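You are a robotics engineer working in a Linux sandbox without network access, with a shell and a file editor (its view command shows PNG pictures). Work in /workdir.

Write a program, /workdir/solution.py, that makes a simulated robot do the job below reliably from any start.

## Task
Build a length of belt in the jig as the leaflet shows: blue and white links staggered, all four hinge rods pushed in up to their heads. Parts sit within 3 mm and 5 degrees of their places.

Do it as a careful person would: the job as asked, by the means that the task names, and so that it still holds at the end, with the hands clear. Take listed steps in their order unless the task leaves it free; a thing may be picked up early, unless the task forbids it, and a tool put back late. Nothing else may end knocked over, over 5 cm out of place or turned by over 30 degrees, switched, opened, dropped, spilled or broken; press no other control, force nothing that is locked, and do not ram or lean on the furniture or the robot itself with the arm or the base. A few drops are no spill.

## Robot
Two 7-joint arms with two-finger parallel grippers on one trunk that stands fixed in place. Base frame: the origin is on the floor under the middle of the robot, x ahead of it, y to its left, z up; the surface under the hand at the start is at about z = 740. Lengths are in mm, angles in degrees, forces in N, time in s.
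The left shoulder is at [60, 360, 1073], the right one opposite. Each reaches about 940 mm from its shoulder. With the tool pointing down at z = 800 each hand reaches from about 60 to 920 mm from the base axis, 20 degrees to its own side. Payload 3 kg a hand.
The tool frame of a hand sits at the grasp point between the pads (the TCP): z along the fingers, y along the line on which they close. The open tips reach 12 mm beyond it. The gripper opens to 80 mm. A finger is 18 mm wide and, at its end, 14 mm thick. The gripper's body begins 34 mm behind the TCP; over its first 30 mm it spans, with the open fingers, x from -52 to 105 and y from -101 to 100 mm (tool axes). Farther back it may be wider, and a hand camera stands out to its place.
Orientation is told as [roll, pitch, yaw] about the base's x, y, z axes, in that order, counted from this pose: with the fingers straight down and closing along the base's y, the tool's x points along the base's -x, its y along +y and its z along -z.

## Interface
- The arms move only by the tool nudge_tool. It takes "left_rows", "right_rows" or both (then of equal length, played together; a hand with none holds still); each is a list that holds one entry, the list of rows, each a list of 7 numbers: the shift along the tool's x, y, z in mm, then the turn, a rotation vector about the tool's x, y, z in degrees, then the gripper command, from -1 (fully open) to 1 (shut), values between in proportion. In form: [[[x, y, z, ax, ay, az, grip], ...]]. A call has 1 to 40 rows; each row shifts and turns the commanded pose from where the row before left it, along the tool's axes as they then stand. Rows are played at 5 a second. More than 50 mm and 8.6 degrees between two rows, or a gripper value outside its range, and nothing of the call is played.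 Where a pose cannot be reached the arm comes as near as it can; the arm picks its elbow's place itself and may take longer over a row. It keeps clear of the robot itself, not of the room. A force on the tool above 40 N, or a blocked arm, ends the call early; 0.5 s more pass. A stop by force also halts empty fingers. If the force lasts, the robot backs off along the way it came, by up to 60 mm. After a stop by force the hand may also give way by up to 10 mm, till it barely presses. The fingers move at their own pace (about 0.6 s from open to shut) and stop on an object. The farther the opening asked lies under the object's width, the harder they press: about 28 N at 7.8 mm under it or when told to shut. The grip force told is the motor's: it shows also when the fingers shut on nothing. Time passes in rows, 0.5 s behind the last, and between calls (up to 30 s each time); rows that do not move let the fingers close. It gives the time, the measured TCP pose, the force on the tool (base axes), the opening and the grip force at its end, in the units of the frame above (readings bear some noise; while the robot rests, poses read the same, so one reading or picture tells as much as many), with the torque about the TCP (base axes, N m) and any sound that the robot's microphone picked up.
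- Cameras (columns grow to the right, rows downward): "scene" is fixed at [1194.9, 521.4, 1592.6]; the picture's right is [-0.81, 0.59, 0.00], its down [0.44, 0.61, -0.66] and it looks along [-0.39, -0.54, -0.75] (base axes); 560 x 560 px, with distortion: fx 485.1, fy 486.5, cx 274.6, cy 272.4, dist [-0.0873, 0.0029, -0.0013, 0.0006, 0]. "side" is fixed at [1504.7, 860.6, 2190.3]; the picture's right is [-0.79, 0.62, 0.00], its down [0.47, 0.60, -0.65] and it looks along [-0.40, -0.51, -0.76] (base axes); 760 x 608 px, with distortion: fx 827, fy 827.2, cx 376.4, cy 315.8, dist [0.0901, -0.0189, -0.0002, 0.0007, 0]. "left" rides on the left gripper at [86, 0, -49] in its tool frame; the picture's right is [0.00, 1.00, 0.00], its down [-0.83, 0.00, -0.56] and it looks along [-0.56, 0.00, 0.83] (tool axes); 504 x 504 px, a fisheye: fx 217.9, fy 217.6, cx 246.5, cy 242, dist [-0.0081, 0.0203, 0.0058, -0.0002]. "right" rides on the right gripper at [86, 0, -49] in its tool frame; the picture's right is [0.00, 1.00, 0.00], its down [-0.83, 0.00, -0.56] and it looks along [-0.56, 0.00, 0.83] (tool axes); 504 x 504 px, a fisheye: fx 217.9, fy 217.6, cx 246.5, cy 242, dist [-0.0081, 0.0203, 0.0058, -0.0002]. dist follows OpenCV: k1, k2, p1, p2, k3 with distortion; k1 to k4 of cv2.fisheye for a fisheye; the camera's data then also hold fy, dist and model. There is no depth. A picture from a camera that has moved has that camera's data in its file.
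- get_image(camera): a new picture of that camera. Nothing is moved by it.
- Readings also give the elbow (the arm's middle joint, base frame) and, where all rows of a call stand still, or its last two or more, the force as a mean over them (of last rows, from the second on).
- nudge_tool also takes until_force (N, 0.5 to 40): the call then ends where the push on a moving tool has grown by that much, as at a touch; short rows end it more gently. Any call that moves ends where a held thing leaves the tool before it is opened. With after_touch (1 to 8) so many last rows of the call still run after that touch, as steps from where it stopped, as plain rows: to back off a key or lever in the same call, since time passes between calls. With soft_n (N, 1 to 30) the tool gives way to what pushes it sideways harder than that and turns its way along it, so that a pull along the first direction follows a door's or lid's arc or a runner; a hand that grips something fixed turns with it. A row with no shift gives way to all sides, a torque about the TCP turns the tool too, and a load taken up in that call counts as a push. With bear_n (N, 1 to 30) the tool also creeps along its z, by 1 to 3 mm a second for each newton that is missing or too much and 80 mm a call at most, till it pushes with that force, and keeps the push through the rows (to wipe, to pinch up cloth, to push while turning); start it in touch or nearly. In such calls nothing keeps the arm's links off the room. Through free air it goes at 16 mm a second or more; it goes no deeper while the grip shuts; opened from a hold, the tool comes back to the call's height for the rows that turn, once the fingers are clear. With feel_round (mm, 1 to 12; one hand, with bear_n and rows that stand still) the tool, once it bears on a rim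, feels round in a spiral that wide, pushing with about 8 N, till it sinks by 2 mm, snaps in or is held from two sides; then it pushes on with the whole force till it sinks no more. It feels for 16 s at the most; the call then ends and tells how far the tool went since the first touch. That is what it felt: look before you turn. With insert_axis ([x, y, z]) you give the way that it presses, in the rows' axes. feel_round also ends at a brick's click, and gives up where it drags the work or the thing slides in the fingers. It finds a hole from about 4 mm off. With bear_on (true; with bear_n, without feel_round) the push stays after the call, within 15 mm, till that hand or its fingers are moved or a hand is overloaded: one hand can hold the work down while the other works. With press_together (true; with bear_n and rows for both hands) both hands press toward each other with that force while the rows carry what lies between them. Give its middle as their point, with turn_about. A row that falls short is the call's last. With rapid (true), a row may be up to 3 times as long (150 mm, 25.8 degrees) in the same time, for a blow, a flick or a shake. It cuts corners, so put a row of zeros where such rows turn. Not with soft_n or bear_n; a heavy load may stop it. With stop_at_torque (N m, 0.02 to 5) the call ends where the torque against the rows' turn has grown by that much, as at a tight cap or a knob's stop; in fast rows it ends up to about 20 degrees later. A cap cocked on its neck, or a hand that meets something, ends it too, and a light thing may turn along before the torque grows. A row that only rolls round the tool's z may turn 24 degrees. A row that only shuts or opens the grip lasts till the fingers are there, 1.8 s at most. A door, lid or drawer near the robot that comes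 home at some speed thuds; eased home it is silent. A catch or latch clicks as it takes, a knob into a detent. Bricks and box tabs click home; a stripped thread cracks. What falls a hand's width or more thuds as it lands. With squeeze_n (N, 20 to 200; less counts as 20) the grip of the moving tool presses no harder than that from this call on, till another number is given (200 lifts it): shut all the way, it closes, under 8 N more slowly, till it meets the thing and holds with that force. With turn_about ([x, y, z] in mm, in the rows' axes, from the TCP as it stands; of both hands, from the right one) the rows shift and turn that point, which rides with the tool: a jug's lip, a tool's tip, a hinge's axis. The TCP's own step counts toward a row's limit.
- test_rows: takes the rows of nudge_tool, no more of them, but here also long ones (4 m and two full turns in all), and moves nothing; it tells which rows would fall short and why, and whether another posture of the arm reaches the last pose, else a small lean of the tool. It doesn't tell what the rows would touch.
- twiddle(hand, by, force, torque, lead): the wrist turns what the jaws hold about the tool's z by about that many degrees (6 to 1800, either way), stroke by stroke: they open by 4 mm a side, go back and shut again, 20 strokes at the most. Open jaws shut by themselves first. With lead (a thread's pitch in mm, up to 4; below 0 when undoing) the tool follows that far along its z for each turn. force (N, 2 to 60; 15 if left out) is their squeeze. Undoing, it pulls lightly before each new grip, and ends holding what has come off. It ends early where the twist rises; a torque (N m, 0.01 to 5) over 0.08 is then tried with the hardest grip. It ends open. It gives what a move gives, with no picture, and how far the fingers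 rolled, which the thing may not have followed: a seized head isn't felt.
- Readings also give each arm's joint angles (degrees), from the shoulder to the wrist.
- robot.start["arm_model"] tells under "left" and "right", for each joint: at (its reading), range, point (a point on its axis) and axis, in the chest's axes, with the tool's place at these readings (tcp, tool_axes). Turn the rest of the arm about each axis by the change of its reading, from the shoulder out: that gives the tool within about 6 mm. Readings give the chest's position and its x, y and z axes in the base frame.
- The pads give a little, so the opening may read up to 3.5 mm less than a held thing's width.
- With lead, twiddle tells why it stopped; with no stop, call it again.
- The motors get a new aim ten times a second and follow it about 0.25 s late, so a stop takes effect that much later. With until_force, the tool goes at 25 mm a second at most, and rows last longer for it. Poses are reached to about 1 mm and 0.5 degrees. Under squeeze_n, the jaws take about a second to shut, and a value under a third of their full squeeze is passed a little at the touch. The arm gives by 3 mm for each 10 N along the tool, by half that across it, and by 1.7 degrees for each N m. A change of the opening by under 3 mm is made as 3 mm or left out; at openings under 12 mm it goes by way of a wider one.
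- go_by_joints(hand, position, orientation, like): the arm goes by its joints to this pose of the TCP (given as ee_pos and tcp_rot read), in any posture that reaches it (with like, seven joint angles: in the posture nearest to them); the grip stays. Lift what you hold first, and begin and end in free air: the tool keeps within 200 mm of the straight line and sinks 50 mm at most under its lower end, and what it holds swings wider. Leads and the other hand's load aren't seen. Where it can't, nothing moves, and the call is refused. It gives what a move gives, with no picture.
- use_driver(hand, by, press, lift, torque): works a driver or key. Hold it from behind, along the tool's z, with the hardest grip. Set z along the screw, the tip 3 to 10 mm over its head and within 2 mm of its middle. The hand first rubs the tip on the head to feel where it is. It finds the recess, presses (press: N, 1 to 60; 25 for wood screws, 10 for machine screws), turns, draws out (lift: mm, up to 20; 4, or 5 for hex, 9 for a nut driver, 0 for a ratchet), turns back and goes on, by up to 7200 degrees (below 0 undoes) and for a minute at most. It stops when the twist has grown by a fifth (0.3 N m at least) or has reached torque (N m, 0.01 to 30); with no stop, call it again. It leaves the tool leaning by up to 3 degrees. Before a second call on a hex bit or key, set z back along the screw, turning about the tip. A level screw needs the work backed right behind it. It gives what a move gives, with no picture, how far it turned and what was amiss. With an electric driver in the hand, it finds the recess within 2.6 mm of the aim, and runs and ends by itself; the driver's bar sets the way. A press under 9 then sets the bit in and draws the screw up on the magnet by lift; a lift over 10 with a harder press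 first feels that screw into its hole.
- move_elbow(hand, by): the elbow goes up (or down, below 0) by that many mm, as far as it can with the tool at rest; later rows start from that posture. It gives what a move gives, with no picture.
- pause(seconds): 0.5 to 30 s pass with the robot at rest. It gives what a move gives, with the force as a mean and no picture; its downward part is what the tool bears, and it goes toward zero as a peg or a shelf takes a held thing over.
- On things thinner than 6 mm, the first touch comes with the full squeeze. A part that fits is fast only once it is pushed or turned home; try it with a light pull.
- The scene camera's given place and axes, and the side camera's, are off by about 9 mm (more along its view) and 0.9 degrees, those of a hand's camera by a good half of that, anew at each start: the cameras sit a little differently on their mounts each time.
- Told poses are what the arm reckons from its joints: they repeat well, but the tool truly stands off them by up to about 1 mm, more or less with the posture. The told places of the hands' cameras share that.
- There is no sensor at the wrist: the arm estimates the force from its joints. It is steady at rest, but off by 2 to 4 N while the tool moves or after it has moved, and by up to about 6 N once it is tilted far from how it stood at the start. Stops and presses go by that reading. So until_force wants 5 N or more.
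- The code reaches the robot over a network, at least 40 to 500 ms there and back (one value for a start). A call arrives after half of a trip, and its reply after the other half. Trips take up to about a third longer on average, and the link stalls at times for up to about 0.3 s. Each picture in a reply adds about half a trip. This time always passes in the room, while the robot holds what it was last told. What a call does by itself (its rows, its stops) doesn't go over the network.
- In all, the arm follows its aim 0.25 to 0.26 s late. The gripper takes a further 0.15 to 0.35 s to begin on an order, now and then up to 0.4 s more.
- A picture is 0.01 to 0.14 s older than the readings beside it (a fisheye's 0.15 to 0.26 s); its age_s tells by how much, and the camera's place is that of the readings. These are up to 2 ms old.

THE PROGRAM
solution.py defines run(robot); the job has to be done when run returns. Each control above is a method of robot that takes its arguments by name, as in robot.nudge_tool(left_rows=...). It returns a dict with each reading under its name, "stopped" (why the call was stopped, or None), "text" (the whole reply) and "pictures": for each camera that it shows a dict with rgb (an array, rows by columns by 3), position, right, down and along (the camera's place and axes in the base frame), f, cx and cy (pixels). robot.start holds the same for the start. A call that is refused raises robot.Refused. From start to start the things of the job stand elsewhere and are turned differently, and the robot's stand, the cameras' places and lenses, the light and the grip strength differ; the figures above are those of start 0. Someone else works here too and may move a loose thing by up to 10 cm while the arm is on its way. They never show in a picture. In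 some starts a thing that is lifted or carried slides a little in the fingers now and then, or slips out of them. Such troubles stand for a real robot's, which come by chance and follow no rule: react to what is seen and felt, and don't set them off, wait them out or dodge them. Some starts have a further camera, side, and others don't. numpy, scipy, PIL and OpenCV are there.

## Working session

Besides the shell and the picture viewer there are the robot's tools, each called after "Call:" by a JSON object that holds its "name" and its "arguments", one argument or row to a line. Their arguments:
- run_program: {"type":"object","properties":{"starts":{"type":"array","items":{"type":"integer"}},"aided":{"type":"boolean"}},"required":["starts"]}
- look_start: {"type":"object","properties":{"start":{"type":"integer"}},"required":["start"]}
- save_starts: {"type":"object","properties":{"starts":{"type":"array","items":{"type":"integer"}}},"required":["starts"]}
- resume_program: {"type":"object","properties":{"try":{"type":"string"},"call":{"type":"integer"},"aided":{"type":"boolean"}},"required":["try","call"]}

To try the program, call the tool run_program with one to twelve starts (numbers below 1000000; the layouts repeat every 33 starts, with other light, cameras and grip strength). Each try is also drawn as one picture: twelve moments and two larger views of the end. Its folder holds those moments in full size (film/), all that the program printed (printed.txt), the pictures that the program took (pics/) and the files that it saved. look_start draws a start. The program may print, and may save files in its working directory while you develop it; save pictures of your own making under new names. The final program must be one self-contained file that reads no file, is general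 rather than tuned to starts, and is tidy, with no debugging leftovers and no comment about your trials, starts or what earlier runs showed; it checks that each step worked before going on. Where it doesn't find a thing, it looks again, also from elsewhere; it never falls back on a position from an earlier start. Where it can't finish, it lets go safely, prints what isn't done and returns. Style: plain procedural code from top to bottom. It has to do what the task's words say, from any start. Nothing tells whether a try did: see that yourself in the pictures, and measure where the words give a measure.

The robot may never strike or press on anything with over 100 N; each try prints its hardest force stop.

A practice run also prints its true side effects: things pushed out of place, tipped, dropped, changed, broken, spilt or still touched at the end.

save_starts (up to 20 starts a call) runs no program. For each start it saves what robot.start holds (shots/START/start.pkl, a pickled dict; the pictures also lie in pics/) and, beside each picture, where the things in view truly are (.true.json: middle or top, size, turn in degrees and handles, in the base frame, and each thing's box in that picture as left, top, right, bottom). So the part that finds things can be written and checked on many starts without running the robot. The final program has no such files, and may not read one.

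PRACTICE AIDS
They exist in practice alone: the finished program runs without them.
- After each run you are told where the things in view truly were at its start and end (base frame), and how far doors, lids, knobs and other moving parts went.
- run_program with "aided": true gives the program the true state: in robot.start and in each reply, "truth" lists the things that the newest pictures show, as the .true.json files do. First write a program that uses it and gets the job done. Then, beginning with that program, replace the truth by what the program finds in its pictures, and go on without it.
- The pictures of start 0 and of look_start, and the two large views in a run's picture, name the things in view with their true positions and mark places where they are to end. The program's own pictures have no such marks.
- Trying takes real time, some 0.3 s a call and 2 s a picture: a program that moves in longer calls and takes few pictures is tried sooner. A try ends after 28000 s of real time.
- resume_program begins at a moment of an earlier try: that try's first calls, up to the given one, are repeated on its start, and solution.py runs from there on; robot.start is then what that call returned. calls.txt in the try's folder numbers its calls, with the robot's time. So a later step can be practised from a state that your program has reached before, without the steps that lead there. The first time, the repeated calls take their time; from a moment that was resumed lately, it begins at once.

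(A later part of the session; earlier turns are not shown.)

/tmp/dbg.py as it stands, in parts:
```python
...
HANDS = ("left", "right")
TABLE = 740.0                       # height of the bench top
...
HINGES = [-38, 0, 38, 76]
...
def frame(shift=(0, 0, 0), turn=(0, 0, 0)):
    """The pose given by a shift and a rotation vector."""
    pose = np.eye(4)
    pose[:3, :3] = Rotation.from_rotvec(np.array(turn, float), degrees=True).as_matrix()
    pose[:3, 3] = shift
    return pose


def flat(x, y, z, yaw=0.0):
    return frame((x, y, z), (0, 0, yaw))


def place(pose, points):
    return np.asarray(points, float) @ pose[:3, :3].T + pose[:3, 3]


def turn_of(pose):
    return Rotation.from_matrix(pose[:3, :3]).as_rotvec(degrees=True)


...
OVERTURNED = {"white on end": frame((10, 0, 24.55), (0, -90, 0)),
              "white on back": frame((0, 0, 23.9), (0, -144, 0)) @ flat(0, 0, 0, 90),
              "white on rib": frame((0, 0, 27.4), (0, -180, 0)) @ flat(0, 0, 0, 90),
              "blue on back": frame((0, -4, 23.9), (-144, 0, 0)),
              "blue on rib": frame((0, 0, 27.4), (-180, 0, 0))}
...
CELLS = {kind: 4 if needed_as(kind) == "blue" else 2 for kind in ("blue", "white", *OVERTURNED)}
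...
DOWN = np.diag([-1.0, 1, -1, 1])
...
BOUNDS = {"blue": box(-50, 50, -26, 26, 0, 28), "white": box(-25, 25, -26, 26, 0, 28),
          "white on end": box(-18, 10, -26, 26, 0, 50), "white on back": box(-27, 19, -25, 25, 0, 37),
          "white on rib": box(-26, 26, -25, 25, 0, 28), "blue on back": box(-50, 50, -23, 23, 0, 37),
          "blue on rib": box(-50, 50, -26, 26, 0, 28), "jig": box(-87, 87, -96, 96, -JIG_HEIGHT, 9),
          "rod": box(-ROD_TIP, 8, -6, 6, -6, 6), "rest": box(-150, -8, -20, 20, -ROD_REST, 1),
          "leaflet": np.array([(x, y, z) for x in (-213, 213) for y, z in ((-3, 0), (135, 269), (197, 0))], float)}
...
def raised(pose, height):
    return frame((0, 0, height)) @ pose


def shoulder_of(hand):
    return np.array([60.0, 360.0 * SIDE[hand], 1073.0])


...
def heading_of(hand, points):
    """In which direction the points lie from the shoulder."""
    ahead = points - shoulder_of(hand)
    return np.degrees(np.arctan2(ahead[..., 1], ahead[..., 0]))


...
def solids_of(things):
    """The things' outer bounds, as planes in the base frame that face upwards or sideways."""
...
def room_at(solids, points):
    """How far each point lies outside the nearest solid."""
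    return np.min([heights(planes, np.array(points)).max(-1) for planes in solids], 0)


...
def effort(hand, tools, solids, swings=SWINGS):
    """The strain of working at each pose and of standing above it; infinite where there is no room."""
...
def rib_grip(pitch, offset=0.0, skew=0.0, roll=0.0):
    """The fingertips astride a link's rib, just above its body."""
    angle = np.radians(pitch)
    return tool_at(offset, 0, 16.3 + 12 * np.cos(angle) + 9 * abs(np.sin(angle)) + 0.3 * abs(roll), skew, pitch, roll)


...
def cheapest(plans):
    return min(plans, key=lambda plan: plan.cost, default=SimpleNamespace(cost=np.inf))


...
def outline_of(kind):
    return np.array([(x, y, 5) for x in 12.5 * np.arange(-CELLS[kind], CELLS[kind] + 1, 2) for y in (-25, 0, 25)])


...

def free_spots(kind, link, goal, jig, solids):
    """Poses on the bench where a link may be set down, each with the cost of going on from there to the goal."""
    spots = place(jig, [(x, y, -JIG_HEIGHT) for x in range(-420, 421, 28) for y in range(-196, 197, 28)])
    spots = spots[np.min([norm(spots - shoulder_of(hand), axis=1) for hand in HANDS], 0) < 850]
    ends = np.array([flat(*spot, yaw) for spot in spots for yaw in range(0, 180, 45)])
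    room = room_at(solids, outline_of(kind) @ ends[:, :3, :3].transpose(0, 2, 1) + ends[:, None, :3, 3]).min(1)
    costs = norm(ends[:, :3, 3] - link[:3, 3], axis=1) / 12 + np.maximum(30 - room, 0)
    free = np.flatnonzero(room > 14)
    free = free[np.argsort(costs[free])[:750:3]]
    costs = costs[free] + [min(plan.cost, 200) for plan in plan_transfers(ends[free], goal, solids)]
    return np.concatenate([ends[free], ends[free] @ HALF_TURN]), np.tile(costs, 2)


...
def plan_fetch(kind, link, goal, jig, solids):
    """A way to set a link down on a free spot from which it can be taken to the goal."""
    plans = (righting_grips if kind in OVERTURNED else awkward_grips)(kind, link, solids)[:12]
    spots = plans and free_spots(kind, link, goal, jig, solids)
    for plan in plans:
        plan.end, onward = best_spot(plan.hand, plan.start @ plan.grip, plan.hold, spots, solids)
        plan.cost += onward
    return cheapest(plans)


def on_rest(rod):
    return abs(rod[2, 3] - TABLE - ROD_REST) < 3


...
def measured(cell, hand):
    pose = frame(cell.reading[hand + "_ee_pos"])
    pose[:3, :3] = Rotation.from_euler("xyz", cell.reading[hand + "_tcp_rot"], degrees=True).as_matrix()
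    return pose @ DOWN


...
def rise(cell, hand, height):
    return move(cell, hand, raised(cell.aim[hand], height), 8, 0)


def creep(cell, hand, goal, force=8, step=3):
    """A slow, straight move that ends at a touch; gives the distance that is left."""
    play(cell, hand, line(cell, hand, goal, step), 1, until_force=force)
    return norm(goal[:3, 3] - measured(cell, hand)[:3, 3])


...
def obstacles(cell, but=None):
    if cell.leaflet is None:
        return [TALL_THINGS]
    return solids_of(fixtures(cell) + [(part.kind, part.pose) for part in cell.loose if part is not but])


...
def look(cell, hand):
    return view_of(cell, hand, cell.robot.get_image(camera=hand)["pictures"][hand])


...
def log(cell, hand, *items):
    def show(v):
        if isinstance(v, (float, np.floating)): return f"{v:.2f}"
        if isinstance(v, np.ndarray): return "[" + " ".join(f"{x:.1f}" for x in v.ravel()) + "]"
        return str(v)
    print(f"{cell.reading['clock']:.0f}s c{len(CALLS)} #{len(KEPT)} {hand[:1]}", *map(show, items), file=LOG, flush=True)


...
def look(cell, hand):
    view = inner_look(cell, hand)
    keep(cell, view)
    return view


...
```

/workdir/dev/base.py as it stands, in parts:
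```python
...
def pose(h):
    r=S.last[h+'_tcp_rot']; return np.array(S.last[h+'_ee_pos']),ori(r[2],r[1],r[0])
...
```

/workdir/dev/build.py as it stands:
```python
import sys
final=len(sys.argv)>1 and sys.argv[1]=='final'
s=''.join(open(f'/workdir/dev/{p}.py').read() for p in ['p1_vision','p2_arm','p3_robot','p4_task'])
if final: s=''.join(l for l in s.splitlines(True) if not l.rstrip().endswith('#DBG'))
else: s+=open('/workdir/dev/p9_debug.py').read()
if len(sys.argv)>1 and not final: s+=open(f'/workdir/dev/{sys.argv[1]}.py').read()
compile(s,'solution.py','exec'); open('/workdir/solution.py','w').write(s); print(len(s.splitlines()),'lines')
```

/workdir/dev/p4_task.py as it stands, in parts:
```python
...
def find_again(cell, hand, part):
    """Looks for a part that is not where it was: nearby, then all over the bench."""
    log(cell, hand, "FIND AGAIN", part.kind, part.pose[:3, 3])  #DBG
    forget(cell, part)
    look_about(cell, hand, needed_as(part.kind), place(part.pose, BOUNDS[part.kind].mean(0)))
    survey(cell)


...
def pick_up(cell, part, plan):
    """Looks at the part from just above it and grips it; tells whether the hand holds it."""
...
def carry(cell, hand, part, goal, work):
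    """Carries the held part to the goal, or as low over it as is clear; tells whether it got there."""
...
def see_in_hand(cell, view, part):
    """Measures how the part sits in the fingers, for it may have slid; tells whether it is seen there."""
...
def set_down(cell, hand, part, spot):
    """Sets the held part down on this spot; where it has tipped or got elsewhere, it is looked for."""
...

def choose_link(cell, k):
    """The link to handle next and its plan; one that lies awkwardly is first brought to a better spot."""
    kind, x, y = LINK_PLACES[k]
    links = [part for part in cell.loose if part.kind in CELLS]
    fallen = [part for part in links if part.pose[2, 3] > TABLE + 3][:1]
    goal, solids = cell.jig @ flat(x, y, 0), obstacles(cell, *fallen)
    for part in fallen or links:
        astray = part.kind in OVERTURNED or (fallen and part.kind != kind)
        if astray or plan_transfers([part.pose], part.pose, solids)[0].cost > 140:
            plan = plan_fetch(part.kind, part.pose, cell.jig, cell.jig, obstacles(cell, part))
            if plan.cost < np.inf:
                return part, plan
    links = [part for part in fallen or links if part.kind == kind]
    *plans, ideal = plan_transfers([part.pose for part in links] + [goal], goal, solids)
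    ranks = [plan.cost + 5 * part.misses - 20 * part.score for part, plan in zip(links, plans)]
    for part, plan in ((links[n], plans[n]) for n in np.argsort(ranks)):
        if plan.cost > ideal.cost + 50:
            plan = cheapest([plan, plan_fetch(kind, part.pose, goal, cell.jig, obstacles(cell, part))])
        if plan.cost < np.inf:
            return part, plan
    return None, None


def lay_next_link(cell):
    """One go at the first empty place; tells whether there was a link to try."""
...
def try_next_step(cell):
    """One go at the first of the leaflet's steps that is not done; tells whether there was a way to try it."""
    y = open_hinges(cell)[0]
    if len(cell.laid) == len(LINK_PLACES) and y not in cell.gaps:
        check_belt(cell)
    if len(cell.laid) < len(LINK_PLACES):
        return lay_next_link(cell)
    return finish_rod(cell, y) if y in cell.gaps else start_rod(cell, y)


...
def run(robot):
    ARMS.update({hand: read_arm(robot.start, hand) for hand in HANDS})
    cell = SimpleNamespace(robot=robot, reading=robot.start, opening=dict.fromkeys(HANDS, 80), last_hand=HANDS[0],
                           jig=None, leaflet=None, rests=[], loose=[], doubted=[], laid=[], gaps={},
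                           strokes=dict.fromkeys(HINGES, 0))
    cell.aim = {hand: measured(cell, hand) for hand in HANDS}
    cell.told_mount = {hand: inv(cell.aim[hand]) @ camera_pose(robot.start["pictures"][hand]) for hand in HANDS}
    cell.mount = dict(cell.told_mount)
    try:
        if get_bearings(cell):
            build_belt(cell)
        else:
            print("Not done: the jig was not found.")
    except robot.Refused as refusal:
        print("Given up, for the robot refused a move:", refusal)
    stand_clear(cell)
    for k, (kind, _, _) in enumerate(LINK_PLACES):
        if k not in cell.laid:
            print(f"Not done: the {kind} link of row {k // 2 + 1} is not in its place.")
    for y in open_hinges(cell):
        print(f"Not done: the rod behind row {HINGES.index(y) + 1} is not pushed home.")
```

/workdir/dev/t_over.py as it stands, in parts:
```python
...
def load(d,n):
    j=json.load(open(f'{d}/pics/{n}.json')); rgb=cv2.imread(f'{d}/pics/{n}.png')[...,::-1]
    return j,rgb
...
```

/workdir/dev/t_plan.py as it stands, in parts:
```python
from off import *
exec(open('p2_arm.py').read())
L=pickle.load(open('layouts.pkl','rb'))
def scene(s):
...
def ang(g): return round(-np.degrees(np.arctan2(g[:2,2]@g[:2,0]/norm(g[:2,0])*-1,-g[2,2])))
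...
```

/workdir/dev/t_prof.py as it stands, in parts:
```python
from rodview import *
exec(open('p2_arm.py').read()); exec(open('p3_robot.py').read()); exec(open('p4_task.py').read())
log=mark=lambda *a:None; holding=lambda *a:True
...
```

```bash
cd /workdir/dev; python3 - <<'E'
s=open('p2_arm.py').read()
s=s.replace('''def free_spots(kind, link, goal, jig, solids):''','''def loose_grips(kind, link, solids):
    return (righting_grips if kind in OVERTURNED else awkward_grips)(kind, link, solids)


def free_spots(kind, link, goal, jig, solids):''')
s=s.replace('''    plans = (righting_grips if kind in OVERTURNED else awkward_grips)(kind, link, solids)[:12]''','''    plans = loose_grips(kind, link, solids)[:12]''')
s=s.replace('''def on_rest(rod):''','''def plan_sweep(kind, link, combs, solids):
    """A way to sweep a far link sideways and inwards, with the knuckles of a blue link held by the end of its rib."""
    plans = []
    for hand, pitch, side, beyond in itertools.product(HANDS, (42, 34, 26), (-1, 1), (45, 35, 25, 15, 5)):
        grip, beside = rib_grip(pitch, 37), flat(*link[:2, 3], TABLE + 3, heading_of(hand, link[:3, 3]) + 180)
        width = abs(place(inv(beside) @ link, BOUNDS[kind])[:, 1]).max()
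        stroke = [beside @ flat(50 - beyond + share * (35 + beyond), side * (width + 30 - 120 * share), 0)
                  for share in np.linspace(0, 1, 5)]
        swept = [place(pose @ flat(0, -side * y, 0), outline_of("blue")) for pose in stroke for y in (0, 2 * width)]
        cost = effort(hand, stroke @ grip, solids).max() - 4 * beyond + 5 * max(10 - room_at(solids, swept).min(), 0)
        for comb, turn in itertools.product(combs, (0, 180)) if cost < 200 else []:
            start = comb.pose @ flat(0, 0, 0, turn)
            plans.append(SimpleNamespace(cost=cost + effort(hand, [start @ grip], solids)[0], hand=hand, part=comb,
                                         start=start, grip=grip, hold=grip, stroke=stroke, opening=24))
    return cheapest(plans)


def on_rest(rod):''')
open('p2_arm.py','w').write(s)
E
python3 build.py >/dev/null; cp ../solution.py /tmp/dbg.py; cp bak11/solution_final3.py ../solution.py; cat t_plan.py | head -40
```

```text
from off import *
exec(open('p2_arm.py').read())
L=pickle.load(open('layouts.pkl','rb'))
def scene(s):
    T=truth(s); jig,leaf=L[s]; jig=flat(*jig[:2,3],770,yaw_of(jig))
    d=pickle.load(open(f'/workdir/shots/{s}/start.pkl','rb'))
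    for h in HANDS: ARMS[h]=read_arm(d,h)
    t=[t for t in T if 'leaflet' in t['name']]
    if t:
        t=t[0]; yaw=t['yaw']+(180 if abs(wrap(t['yaw']-yaw_of(jig)))>90 else 0); leaf=flat(*t['centre'][:2],740,yaw)@flat(0,-96.5,0)
    links=[('blue' if 'long' in t['name'] else 'white',flat(*t['centre'][:2],740,t['yaw'])) for t in T if 'link' in t['name']]
    rods=[('rod',flat(*t['centre'],t['yaw'])@flat(74,0,0)) for t in T if t['name']=='hinge rod']
    return jig,leaf,links,rods
def ang(g): return round(-np.degrees(np.arctan2(g[:2,2]@g[:2,0]/norm(g[:2,0])*-1,-g[2,2])))
if __name__=='__main__':
  for s in map(int,sys.argv[1:]) if sys.argv[1:] else range(33):
    t0=time.time(); jig,leaf,links,rods=scene(s); fixed=[('jig',jig),('leaflet',leaf)]+rods+[('rest',p) for k,p in rods]; out=[]
    def fetch(i,goal):
        kind=links[i][0]; f=plan_fetch(kind,links[i][1],goal,jig,solids_of(fixed+links[:i]+links[i+1:]))
        if f.cost==np.inf: return 'FAIL'+str(np.round(links[i][1][:2,3]))
        links[i]=(kind,f.end)
        return f'F[{f.cost:.0f} {kind[0]}{f.hand[0]} p{ang(f.grip)} o{f.grip[0,3]:.0f} s{yaw_of(f.grip):.0f} r{np.degrees(f.grip[2,1]):.0f} d{norm(f.end[:3,3]-f.start[:3,3]):.0f}]'
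    for i,(k,p) in enumerate(links):
        if plan_transfers([p],p,solids_of(fixed+links))[0].cost>140: out.append(fetch(i,jig))
    for kind,x,y in LINK_PLACES:
        goal=jig@flat(x,y,0); sol=solids_of(fixed+links); I=[i for i,(k,p) in enumerate(links) if k==kind]
        if not I: out.append('?'); continue
        p,i=min(zip(plan_transfers([links[i][1] for i in I],goal,sol),I),key=lambda e:e[0].cost); txt=''
        if p.cost>plan_transfers([goal],goal,sol)[0].cost+50:
            txt=fetch(i,goal); p=plan_transfers([links[i][1]],goal,solids_of(fixed+links))[0]
        out.append(txt+((f'{p.hand[0]}{ang(p.grip)}:{p.cost:.0f}' if p.cost>35 or txt else '.') if p.cost<np.inf else 'X'))
        links.pop(i); fixed.append((kind,goal))
    out.append('|')
    for y in HINGES:
        hinge=jig@flat(ROD_HOME,y,7); sol=solids_of(fixed)
        ps=[plan_rod(p,hinge,sol) for k,p in rods]; i=int(np.argmin([p.cost for p in ps])); p=ps[i]; rods.pop(i)
        q=plan_push(hinge,20,sol,p.hand); out.append(f'{p.hand[0]}{ang(p.grip)}r{p.roll}:{p.cost:.0f}/{q.hand[0]}{q.cost:.0f}' if p.cost>25 or q.cost>0 else '.')
    print(s,' '.join(out),f'{time.time()-t0:.0f}s',flush=True)
```

```bash
cd /workdir/dev; cat > t_sweep.py <<'E'
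from t_plan import *
rng=np.random.default_rng(0)
for s in (7,0,9,16,17,22,23,24,27,30,31,18,19):
    jig,leaf,links,rods=scene(s); fixed=[('jig',jig),('leaflet',leaf)]+rods+[('rest',p) for k,p in rods]
    dist=lambda p:min(norm((p[:3,3]-shoulder_of(h))[:2]) for h in HANDS)
    i=max(range(len(links)),key=lambda i:dist(links[i][1])); kind,p=links[i]; out=[]
    for mv in (50,75,100):
        h=min(HANDS,key=lambda h:norm(p[:3,3]-shoulder_of(h))); a=np.radians(heading_of(h,p[:3,3])+rng.uniform(-25,25))
        q=frame((mv*np.cos(a),mv*np.sin(a),0))@p; rest=links[:i]+links[i+1:]; sol=solids_of(fixed+rest)
        t=time.time()
        if loose_grips(kind,q,sol): out.append(f'{dist(q):.0f}:grip'); continue
        pl=plan_sweep(kind,q,[SimpleNamespace(pose=P) for k,P in rest if k=='blue'],sol)
        out.append(f'{dist(q):.0f}:'+(f'{pl.hand[0]} c{pl.cost:.0f} b{50-(inv(flat(*q[:2,3],0,heading_of(pl.hand,q[:3,3])+180))@pl.stroke[0])[0,3]:.0f} p{ang(pl.grip)} ({time.time()-t:.0f}s)' if pl.cost<np.inf else 'FAIL'))
    print(s,kind,' | '.join(out),flush=True)
E
python3 t_sweep.py
```

```text
7 white 920:l c-101 b35 p34 (2s) | 952:l c26 b5 p34 (2s) | 979:FAIL
0 white 898:r c-154 b45 p34 (2s) | 925:r c-55 b25 p34 (2s) | 947:r c33 b5 p42 (2s)
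9 blue 896:grip | 905:l c-92 b35 p26 (2s) | 931:l c10 b5 p26 (1s)
16 white 922:r c51 b15 p26 (2s) | 946:FAIL | 967:FAIL
17 blue 893:r c-24 b45 p26 (2s) | 914:r c75 b25 p34 (2s) | 943:FAIL
22 white 910:l c-162 b45 p34 (2s) | 934:l c-98 b35 p42 (2s) | 962:l c12 b15 p42 (1s)
23 white 866:grip | 886:r c-167 b45 p26 (2s) | 873:grip
24 white 889:grip | 916:r c-125 b45 p34 (2s) | 941:r c-26 b25 p42 (2s)
27 white 931:l c93 b15 p26 (2s) | 956:FAIL | 973:FAIL
30 blue 910:grip | 938:l c-86 b35 p42 (1s) | 963:l c27 b5 p42 (1s)
31 white 884:r c-143 b45 p26 (2s) | 910:r c-112 b35 p34 (1s) | 931:r c-31 b15 p34 (1s)
18 blue 883:grip | 908:grip | 932:r c105 b15 p26 (2s)
19 white 881:grip | 903:r c-78 b45 p26 (1s) | 925:r c17 b45 p42 (1s)
```

```bash
cd /workdir/dev; python3 - <<'E'
s=open('p4_task.py').read()
s=s.replace('''def choose_link(cell, k):''','''def sweep_in(cell):
    """One go at a link that lies too far off for any grip; tells whether there was one, and a way to try."""
    links = [part for part in cell.loose if part.kind in CELLS and part.pose[2, 3] < TABLE + 3]
    for stray in links if cell.sweeps < 5 else []:
        far, solids = min(norm(stray.pose[:3, 3] - shoulder_of(hand)) for hand in HANDS) > 870, obstacles(cell, stray)
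        if not far or loose_grips(stray.kind, stray.pose, solids):
            continue
        combs = [part for part in links if part.kind == "blue" and part is not stray]
        plan = plan_sweep(stray.kind, stray.pose, combs, solids)
        if plan.cost == np.inf:
            continue
        hand, comb, first, last = plan.hand, plan.part, plan.stroke[0], plan.stroke[-1]
        log(cell, hand, "PLAN SWEEP", stray.pose[:3, 3], plan.cost, comb.pose[:3, 3], first[:3, 3], last[:3, 3], turn_of(plan.grip @ DOWN))  #DBG
        if pick_up(cell, comb, plan):
            cell.sweeps += 1
            if carry(cell, hand, comb, raised(first, 36), plan.stroke):
                see_in_hand(cell, look(cell, hand), comb)
                if creep(cell, hand, first @ comb.grip) < 5:
                    log(cell, hand, "  at", measured(cell, hand)[:3, 3] - (first @ comb.grip)[:3, 3])  #DBG
                    creep(cell, hand, last @ comb.grip, 10, 5)
                    log(cell, hand, "  swept", measured(cell, hand)[:3, 3] - (last @ comb.grip)[:3, 3])  #DBG
                    look(cell, hand)  #DBG
                rise(cell, hand, 45)
            set_down(cell, hand, comb, plan.start)
            stray.pose = frame((last - first)[:3, 3] / 2) @ stray.pose
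            find_again(cell, hand, stray)
        return True
    return False


def choose_link(cell, k):''')
s=s.replace("        return lay_next_link(cell)\n","        return sweep_in(cell) or lay_next_link(cell)\n")
s=s.replace("strokes=dict.fromkeys(HINGES, 0))","strokes=dict.fromkeys(HINGES, 0), sweeps=0)")
open('p4_task.py','w').write(s)
E
python3 build.py
```

```text
1828 lines
```

Call:
{"name": "run_program", "arguments": {
  "starts": [535]
}}

```text
start 535: the program ran to its end; ended at 974 s after 583 calls; force stops 0; side effects: none; picture: runs/037_start535/film.png
truly, at the start (base frame, mm): long belt link middle [865.0, -240.0, 754.0], turned -107.0 degrees; short belt link middle [741.0, -291.0, 754.0], turned -109.0 degrees; long belt link middle [646.0, -221.0, 754.0], turned -101.0 degrees; short belt link middle [872.0, -5.0, 754.0], turned -101.0 degrees; long belt link middle [461.0, -341.0, 754.0], turned -120.0 degrees; short belt link middle [701.0, -459.0, 754.0], turned -59.0 degrees; long belt link middle [640.0, 144.0, 754.0], turned 101.0 degrees; short belt link middle [380.0, 259.0, 754.0], turned -41.0 degrees; hinge rod middle [731.0, 342.0, 759.0], turned 117.0 degrees; hinge rod middle [701.0, 327.0, 759.0], turned 117.0 degrees; hinge rod middle [670.0, 312.0, 759.0], turned 117.0 degrees; hinge rod middle [640.0, 296.0, 759.0], turned 117.0 degrees; rod rest middle [688.0, 314.0, 750.0], turned 117.0 degrees; belt leaflet middle [393.0, -30.0, 873.0], turned 107.0 degrees
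truly, at the end (base frame, mm): long belt link middle [603.0, -6.0, 784.0], turned -89.0 degrees; short belt link middle [680.0, -81.0, 784.0], turned -90.0 degrees; long belt link middle [718.0, -56.0, 784.0], turned -90.0 degrees; short belt link middle [642.0, 19.0, 784.0], turned -89.0 degrees; long belt link middle [642.0, -56.0, 784.0], turned -90.0 degrees; short belt link middle [718.0, 19.0, 784.0], turned -90.0 degrees; long belt link middle [680.0, -6.0, 784.0], turned 90.0 degrees; short belt link middle [605.0, -81.0, 784.0], turned -90.0 degrees; hinge rod middle [585.0, -23.0, 776.0], turned 91.0 degrees; hinge rod middle [623.0, -23.0, 776.0], turned 91.0 degrees; hinge rod middle [699.0, -23.0, 776.0], turned 90.0 degrees; hinge rod middle [661.0, -22.0, 776.0], turned 90.0 degrees
real time 1086 cpu 92
```

```bash
cd /workdir/runs/037_start535; grep -v "stride\|  jig\|sighting\|settled\|travel" log.txt | sed -n 16,75p | cut -c1-210; cat ../../dev/show.py | head -30
```

```text
80s c52 #10 l PLAN 0 white [872.8 -4.8 740.0] cost 244.45 [-25.6 36.6 66.7] 12.00 to [800.2 138.5 740.0]
110s c56 #11 l close white [872.5 -5.1 740.0] 79.07 moved 0.42 0.82 aslant [0.2 -0.3 0.8] [-0.4 -0.8 0.0] 0.85
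114s c58 #11 l down 0.33 [0.0 0.3 -0.1]
116s c59 #11 l MISSED 38.70
120s c61 #11 l PLAN 0 white [872.5 -5.1 740.0] cost 280.42 [-28.0 40.0 66.0] 12.00 to [800.2 138.5 740.0]
128s c65 #12 l close white [878.8 4.2 740.0] 87.39 moved 11.21 0.85 aslant [-0.0 -0.3 0.7] [-0.6 -0.1 -0.1] 0.84
128s c65 #12 l PLAN 0 white [878.8 4.2 740.0] cost 264.76 [-13.4 47.0 55.8] 12.00 to [772.2 110.5 740.0]
138s c69 #13 l close white [878.9 4.3 740.0] 87.35 moved 0.14 0.87 aslant [0.2 -0.2 0.8] [-0.3 -0.9 -0.0] 0.87
142s c71 #13 l down 0.21 [-0.2 -0.1 -0.1]
145s c72 #13 l gripped 5.40 24.40 [-1.4, -0.2, 1.0]
167s c85 #14 l in hand white [-4.0 0.3 -2.3] [0.2 1.1 0.1] 0.46 0.93
171s c87 #14 l set down white [772.5 110.5 740.9] [140.1 -112.2 -29.1]
175s c89 #14 r PLAN 0 blue [646.8 -220.5 740.0] cost 13.78 [0.0 0.0 0.0] 0.00 to [717.3 -54.5 770.0]
191s c98 #15 r close blue [646.7 -220.3 740.0] 78.48 moved 0.26 0.85 aslant [0.3 -0.0 -0.4] [-0.3 -0.2 -0.0] 0.83
196s c100 #15 r down 0.50 [0.2 0.3 0.3]
198s c101 #15 r gripped 5.40 24.10 [0.2, -1.3, 0.4]
203s c106 #16 r in hand blue [-0.2 -0.1 -0.3] [-0.0 -0.0 -0.0] 0.83 0.83
209s c111 #17 r in hand blue [-0.0 0.0 -0.0] [0.1 0.0 0.1] 0.81 0.81
214s c113 #17 r lowered [0.2 0.2 -0.1] [2.3, -0.3, 0.4]
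218s c116 #18 r SEAT 0 [0.2 -0.1 -0.4] [-0.3 0.1 -0.2] 0.92
218s c116 #18 r PLAN 1 white [701.4 -458.4 740.0] cost 14.59 [0.0 0.0 0.0] 0.00 to [717.3 20.5 770.0]
227s c121 #19 r close white [701.3 -458.7 740.0] 120.78 moved 0.33 0.85 aslant [-0.4 0.0 0.4] [0.2 0.7 -0.0] 0.85
231s c123 #19 r down 0.43 [0.4 0.1 0.2]
233s c124 #19 r gripped 5.40 24.00 [0.7, -0.1, 0.8]
240s c129 #20 r in hand white [0.1 -0.2 0.2] [-0.4 -0.7 0.1] 0.86 0.86
250s c138 #21 r in hand white [0.1 0.0 -0.3] [0.1 0.4 -0.0] 0.80 0.80
260s c144 #21 r lowered [0.1 0.5 0.4] [1.7, 0.9, 2.4]
264s c147 #22 r SEAT 1 [0.5 0.5 0.0] [0.4 0.2 0.4] 0.84
264s c147 #22 r PLAN 2 white [741.8 -291.1 740.0] cost 15.24 [0.0 0.0 0.0] 0.00 to [679.3 -79.6 770.0]
272s c151 #23 r close white [741.7 -290.9 740.0] 70.60 moved 0.46 0.92 aslant [0.1 -0.0 -0.2] [-0.1 0.1 -0.0] 0.90
277s c153 #23 r down 0.22 [0.1 -0.2 0.1]
279s c154 #23 r gripped 5.40 23.90 [1.0, 0.1, -0.2]
284s c159 #24 r in hand white [-0.1 -0.2 0.1] [-0.2 0.4 -0.1] 0.82 0.82
295s c168 #25 r in hand white [-0.1 0.1 -0.1] [0.2 0.3 0.1] 0.82 0.82
305s c175 #25 r STOP stopped in row 10 (right hand): the force on the tool changed by as mu [679.4 -79.3 804.5] [678.6 -79.6 798.0] [1.7, -0.4, 0.2]
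305s c175 #25 r lowered [0.8 0.3 6.2] [1.7, -0.4, 0.2]
307s c177 #26 r in hand white [-0.2 -0.1 -5.9] [-0.5 -0.3 -0.1] 0.32 0.93
317s c186 #27 r in hand white [0.1 -0.0 0.0] [-0.1 -0.2 -0.2] 0.88 0.88
328s c193 #27 r lowered [-0.5 0.2 0.5] [1.8, -0.3, -0.5]
331s c196 #28 r SEAT 2 [-0.1 0.5 0.3] [0.1 -0.0 -0.0] 0.86
331s c196 #28 l PLAN 3 blue [640.7 144.5 740.0] cost 14.06 [0.0 0.0 0.0] 0.00 to [679.3 -4.6 770.0]
348s c205 #29 l close blue [640.6 144.5 740.0] 100.42 moved 0.17 0.85 aslant [-0.2 -0.0 -0.3] [0.0 0.2 -0.0] 0.84
353s c207 #29 l down 0.77 [-0.3 -0.3 0.6]
355s c208 #29 l gripped 5.40 24.10 [1.4, -0.7, -2.3]
361s c214 #30 l in hand blue [-0.1 0.3 -0.6] [0.6 -0.0 0.0] 0.76 0.76
372s c223 #31 l in hand blue [-0.0 -0.0 0.1] [-0.3 -0.2 0.1] 0.76 0.76
382s c230 #31 l lowered [-0.8 0.0 0.2] [-0.1, -0.4, -1.3]
386s c233 #32 l SEAT 3 [-0.1 0.3 -0.1] [-0.3 0.1 -0.2] 0.78
386s c233 #32 r PLAN 4 blue [461.7 -342.2 740.0] cost 59.42 [0.0 0.0 0.0] 0.00 to [641.3 -54.6 770.0]
400s c241 #33 r close blue [461.4 -341.3 740.0] 59.81 moved 0.99 0.82 aslant [0.2 -0.0 -0.3] [0.0 -0.0 -0.0] 0.82
406s c244 #33 r down 0.61 [0.2 0.6 0.0]
408s c245 #33 r gripped 5.40 23.50 [0.6, 0.2, 1.4]
410s call 246 NOTE stopped in row 5 (right hand): the held thing left the tool; the commanded pose is now the measured one
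410s c246 #33 r STOP stopped in row 5 (right hand): the held thing left the tool; the comma [461.3 -341.4 811.0] [461.4 -341.3 841.3] [1.0, -0.6, 0.0]
412s c247 #33 r LOST blue [461.5 -341.2 782.8] [-311.6 199.0 12.8]
418s c249 #33 r FIND AGAIN blue [461.5 -341.2 782.8]
423s c253 #34  found blue [466.6 -342.3 740.0] 63.90 0.77
423s c253 #34 r PLAN 4 blue [466.6 -342.3 740.0] cost 57.54 [0.0 -9.0 0.0] 0.00 to [641.3 -54.6 770.0]
431s c257 #35 r close blue [466.9 -341.8 740.0] 63.85 moved 0.57 0.90 aslant [0.1 0.0 -0.2] [0.3 -0.0 0.0] 0.90
436s c259 #35 r down 0.40 [-0.2 -0.3 -0.3]
from off import *
def load(run):
    K=pickle.load(open(glob.glob(f'/workdir/runs/{run}*/views.pkl')[0],'rb'))
    for v in K: v['image']=v['rgb'].astype(np.float32); v['fields']={}
    return K
def crop(img,v,sc,c=None,r=130):
    if c is None: return img
    u=pixels(v,place(inv(v['eye']),c)); x,y=(503-u[0])*sc,(503-u[1])*sc
    x=int(np.clip(x,r*sc,(504-r)*sc)); y=int(np.clip(y,r*sc,(504-r)*sc))
    return img[y-r*sc:y+r*sc,x-r*sc:x+r*sc]
if __name__=='__main__':
    K=load(sys.argv[1]); mode=sys.argv[2]; ims=[]
    for n in map(int,sys.argv[3:]):
        v=K[n-1]
        if mode=='raw': im=draw(v,[],1)
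        elif mode=='full': im=draw(v,v['marks'],1)
        else: im=crop(draw(v,v['marks'] if mode=='zoom' else [],2),v,2,v['marks'][0][1][:3,3] if v['marks'] else v['tool'][:3,3])
        im=im.copy(); cv2.putText(im,str(n),(5,20),0,.7,(0,0,255),2); ims.append(im)
    mont(ims,min(3,len(ims)),'/workdir/v/s.png')
```

```bash
cd /workdir/dev; python3 - <<'E'
import pickle
st,calls=pickle.load(open('/workdir/runs/037_start535/calls.pkl','rb'))
keep={k:st[k] for k in ('arm_model','chest position','chest axes')}
open('h_again.py','w').write(f'''

# test hook: begins afresh from the middle of a try
fresh_run = inner_run


def inner_run(robot):
    left = robot.get_image(camera="left")
    right = robot.get_image(camera="right")
    robot.start = dict(right, pictures=dict(left=left["pictures"]["left"], right=right["pictures"]["right"]), **{keep!r})
    fresh_run(robot)


def start_rod(cell, y):
    cell.gaps[y] = 0
    return True
''')
E
python3 build.py h_again; sed -n 52,62p ../runs/036_start535/calls.txt
```

```text
1844 lines
52 81.5 s get_image
53 110.3 s nudge_tool
54 112.3 s go_by_joints
55 113.7 s nudge_tool
56 113.9 s get_image
57 115.8 s nudge_tool
58 119.0 s go_by_joints
59 120.9 s go_by_joints
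60 122.3 s nudge_tool
61 122.5 s get_image
62 126.1 s nudge_tool
```

Call:
{"name": "resume_program", "arguments": {
  "try": "036_start535",
  "call": 61
}}

```text
start 535: the program crashed; ended at 124 s after 2 calls; force stops 0; side effects: none; picture: runs/038_start535/film.png
truly, at the start (base frame, mm): long belt link middle [865.0, -240.0, 754.0], turned -107.0 degrees; short belt link middle [741.0, -291.0, 754.0], turned -109.0 degrees; long belt link middle [646.0, -221.0, 754.0], turned -101.0 degrees; short belt link middle [872.0, -5.0, 754.0], turned -101.0 degrees; long belt link middle [461.0, -341.0, 754.0], turned -120.0 degrees; short belt link middle [701.0, -459.0, 754.0], turned -59.0 degrees; long belt link middle [640.0, 144.0, 754.0], turned 101.0 degrees; short belt link middle [380.0, 259.0, 754.0], turned -41.0 degrees; hinge rod middle [731.0, 342.0, 759.0], turned 117.0 degrees; hinge rod middle [701.0, 327.0, 759.0], turned 117.0 degrees; hinge rod middle [670.0, 312.0, 759.0], turned 117.0 degrees; hinge rod middle [640.0, 296.0, 759.0], turned 117.0 degrees; rod rest middle [688.0, 314.0, 750.0], turned 117.0 degrees; belt leaflet middle [393.0, -30.0, 873.0], turned 107.0 degrees
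truly, at the end (base frame, mm): long belt link middle [865.0, -240.0, 754.0], turned -107.0 degrees; short belt link middle [741.0, -291.0, 754.0], turned -109.0 degrees; long belt link middle [646.0, -221.0, 754.0], turned -101.0 degrees; short belt link middle [926.0, -36.0, 754.0], turned -99.0 degrees; long belt link middle [461.0, -341.0, 754.0], turned -120.0 degrees; short belt link middle [701.0, -459.0, 754.0], turned -59.0 degrees; long belt link middle [640.0, 144.0, 754.0], turned 101.0 degrees; short belt link middle [380.0, 259.0, 754.0], turned -41.0 degrees; hinge rod middle [731.0, 342.0, 759.0], turned 117.0 degrees; hinge rod middle [701.0, 327.0, 759.0], turned 117.0 degrees; hinge rod middle [670.0, 312.0, 759.0], turned 117.0 degrees; hinge rod middle [640.0, 296.0, 759.0], turned 117.0 degrees; rod rest middle [688.0, 314.0, 750.0], turned 117.0 degrees; belt leaflet middle [393.0, -30.0, 873.0], turned 107.0 degrees
real time 69 cpu 1
Traceback (most recent call last):
  File "solution.py", line 1823, in run
    inner_run(Spy(robot))
    ~~~~~~~~~^^^^^^^^^^^^
  File "solution.py", line 1839, in inner_run
    fresh_run(robot)
    ~~~~~~~~~^^^^^^^
  File "solution.py", line 1754, in run
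    cell.aim = {hand: measured(cell, hand) for hand in HANDS}
                      ~~~~~~~~^^^^^^^^^^^^
  File "solution.py", line 954, in measured
    pose = frame(cell.reading[hand + "_ee_pos"])
                 ~~~~~~~~~~~~^^^^^^^^^^^^^^^^^^
KeyError: 'left_ee_pos'
```

```bash
cd /workdir/dev; sed -i 's/robot.start = dict(right, pictures/robot.start = dict(robot.pause(seconds=0.5), pictures/' h_again.py; python3 build.py h_again
```

```text
1844 lines
```

Call:
{"name": "resume_program", "arguments": {
  "try": "036_start535",
  "call": 61
}}

```text
start 535: the program ran to its end; ended at 3862 s after 2271 calls; force stops 1, the hardest at 40 N; side effects: none; picture: runs/039_start535/film.png
truly, at the start (base frame, mm): long belt link middle [865.0, -240.0, 754.0], turned -107.0 degrees; short belt link middle [741.0, -291.0, 754.0], turned -109.0 degrees; long belt link middle [646.0, -221.0, 754.0], turned -101.0 degrees; short belt link middle [872.0, -5.0, 754.0], turned -101.0 degrees; long belt link middle [461.0, -341.0, 754.0], turned -120.0 degrees; short belt link middle [701.0, -459.0, 754.0], turned -59.0 degrees; long belt link middle [640.0, 144.0, 754.0], turned 101.0 degrees; short belt link middle [380.0, 259.0, 754.0], turned -41.0 degrees; hinge rod middle [731.0, 342.0, 759.0], turned 117.0 degrees; hinge rod middle [701.0, 327.0, 759.0], turned 117.0 degrees; hinge rod middle [670.0, 312.0, 759.0], turned 117.0 degrees; hinge rod middle [640.0, 296.0, 759.0], turned 117.0 degrees; rod rest middle [688.0, 314.0, 750.0], turned 117.0 degrees; belt leaflet middle [393.0, -30.0, 873.0], turned 107.0 degrees
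truly, at the end (base frame, mm): long belt link middle [865.0, -240.0, 754.0], turned -107.0 degrees; short belt link middle [680.0, -79.0, 784.0], turned -90.0 degrees; long belt link middle [718.0, -55.0, 784.0], turned -90.0 degrees; short belt link middle [717.0, 20.0, 784.0], turned 89.0 degrees; long belt link middle [641.0, -55.0, 784.0], turned -90.0 degrees; short belt link middle [627.0, 20.0, 784.0], turned -86.0 degrees; long belt link middle [679.0, -4.0, 784.0], turned 90.0 degrees; short belt link middle [604.0, 138.0, 754.0], turned -90.0 degrees; hinge rod middle [731.0, 342.0, 759.0], turned 117.0 degrees; hinge rod middle [701.0, 327.0, 759.0], turned 117.0 degrees; hinge rod middle [670.0, 312.0, 759.0], turned 117.0 degrees; hinge rod middle [640.0, 296.0, 759.0], turned 117.0 degrees
Not done: the white link of row 3 is not in its place.
Not done: the white link of row 4 is not in its place.
Not done: the blue link of row 4 is not in its place.
Not done: the rod behind row 1 is not pushed home.
Not done: the rod behind row 2 is not pushed home.
Not done: the rod behind row 3 is not pushed home.
Not done: the rod behind row 4 is not pushed home.
real time 3558 cpu 700
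```

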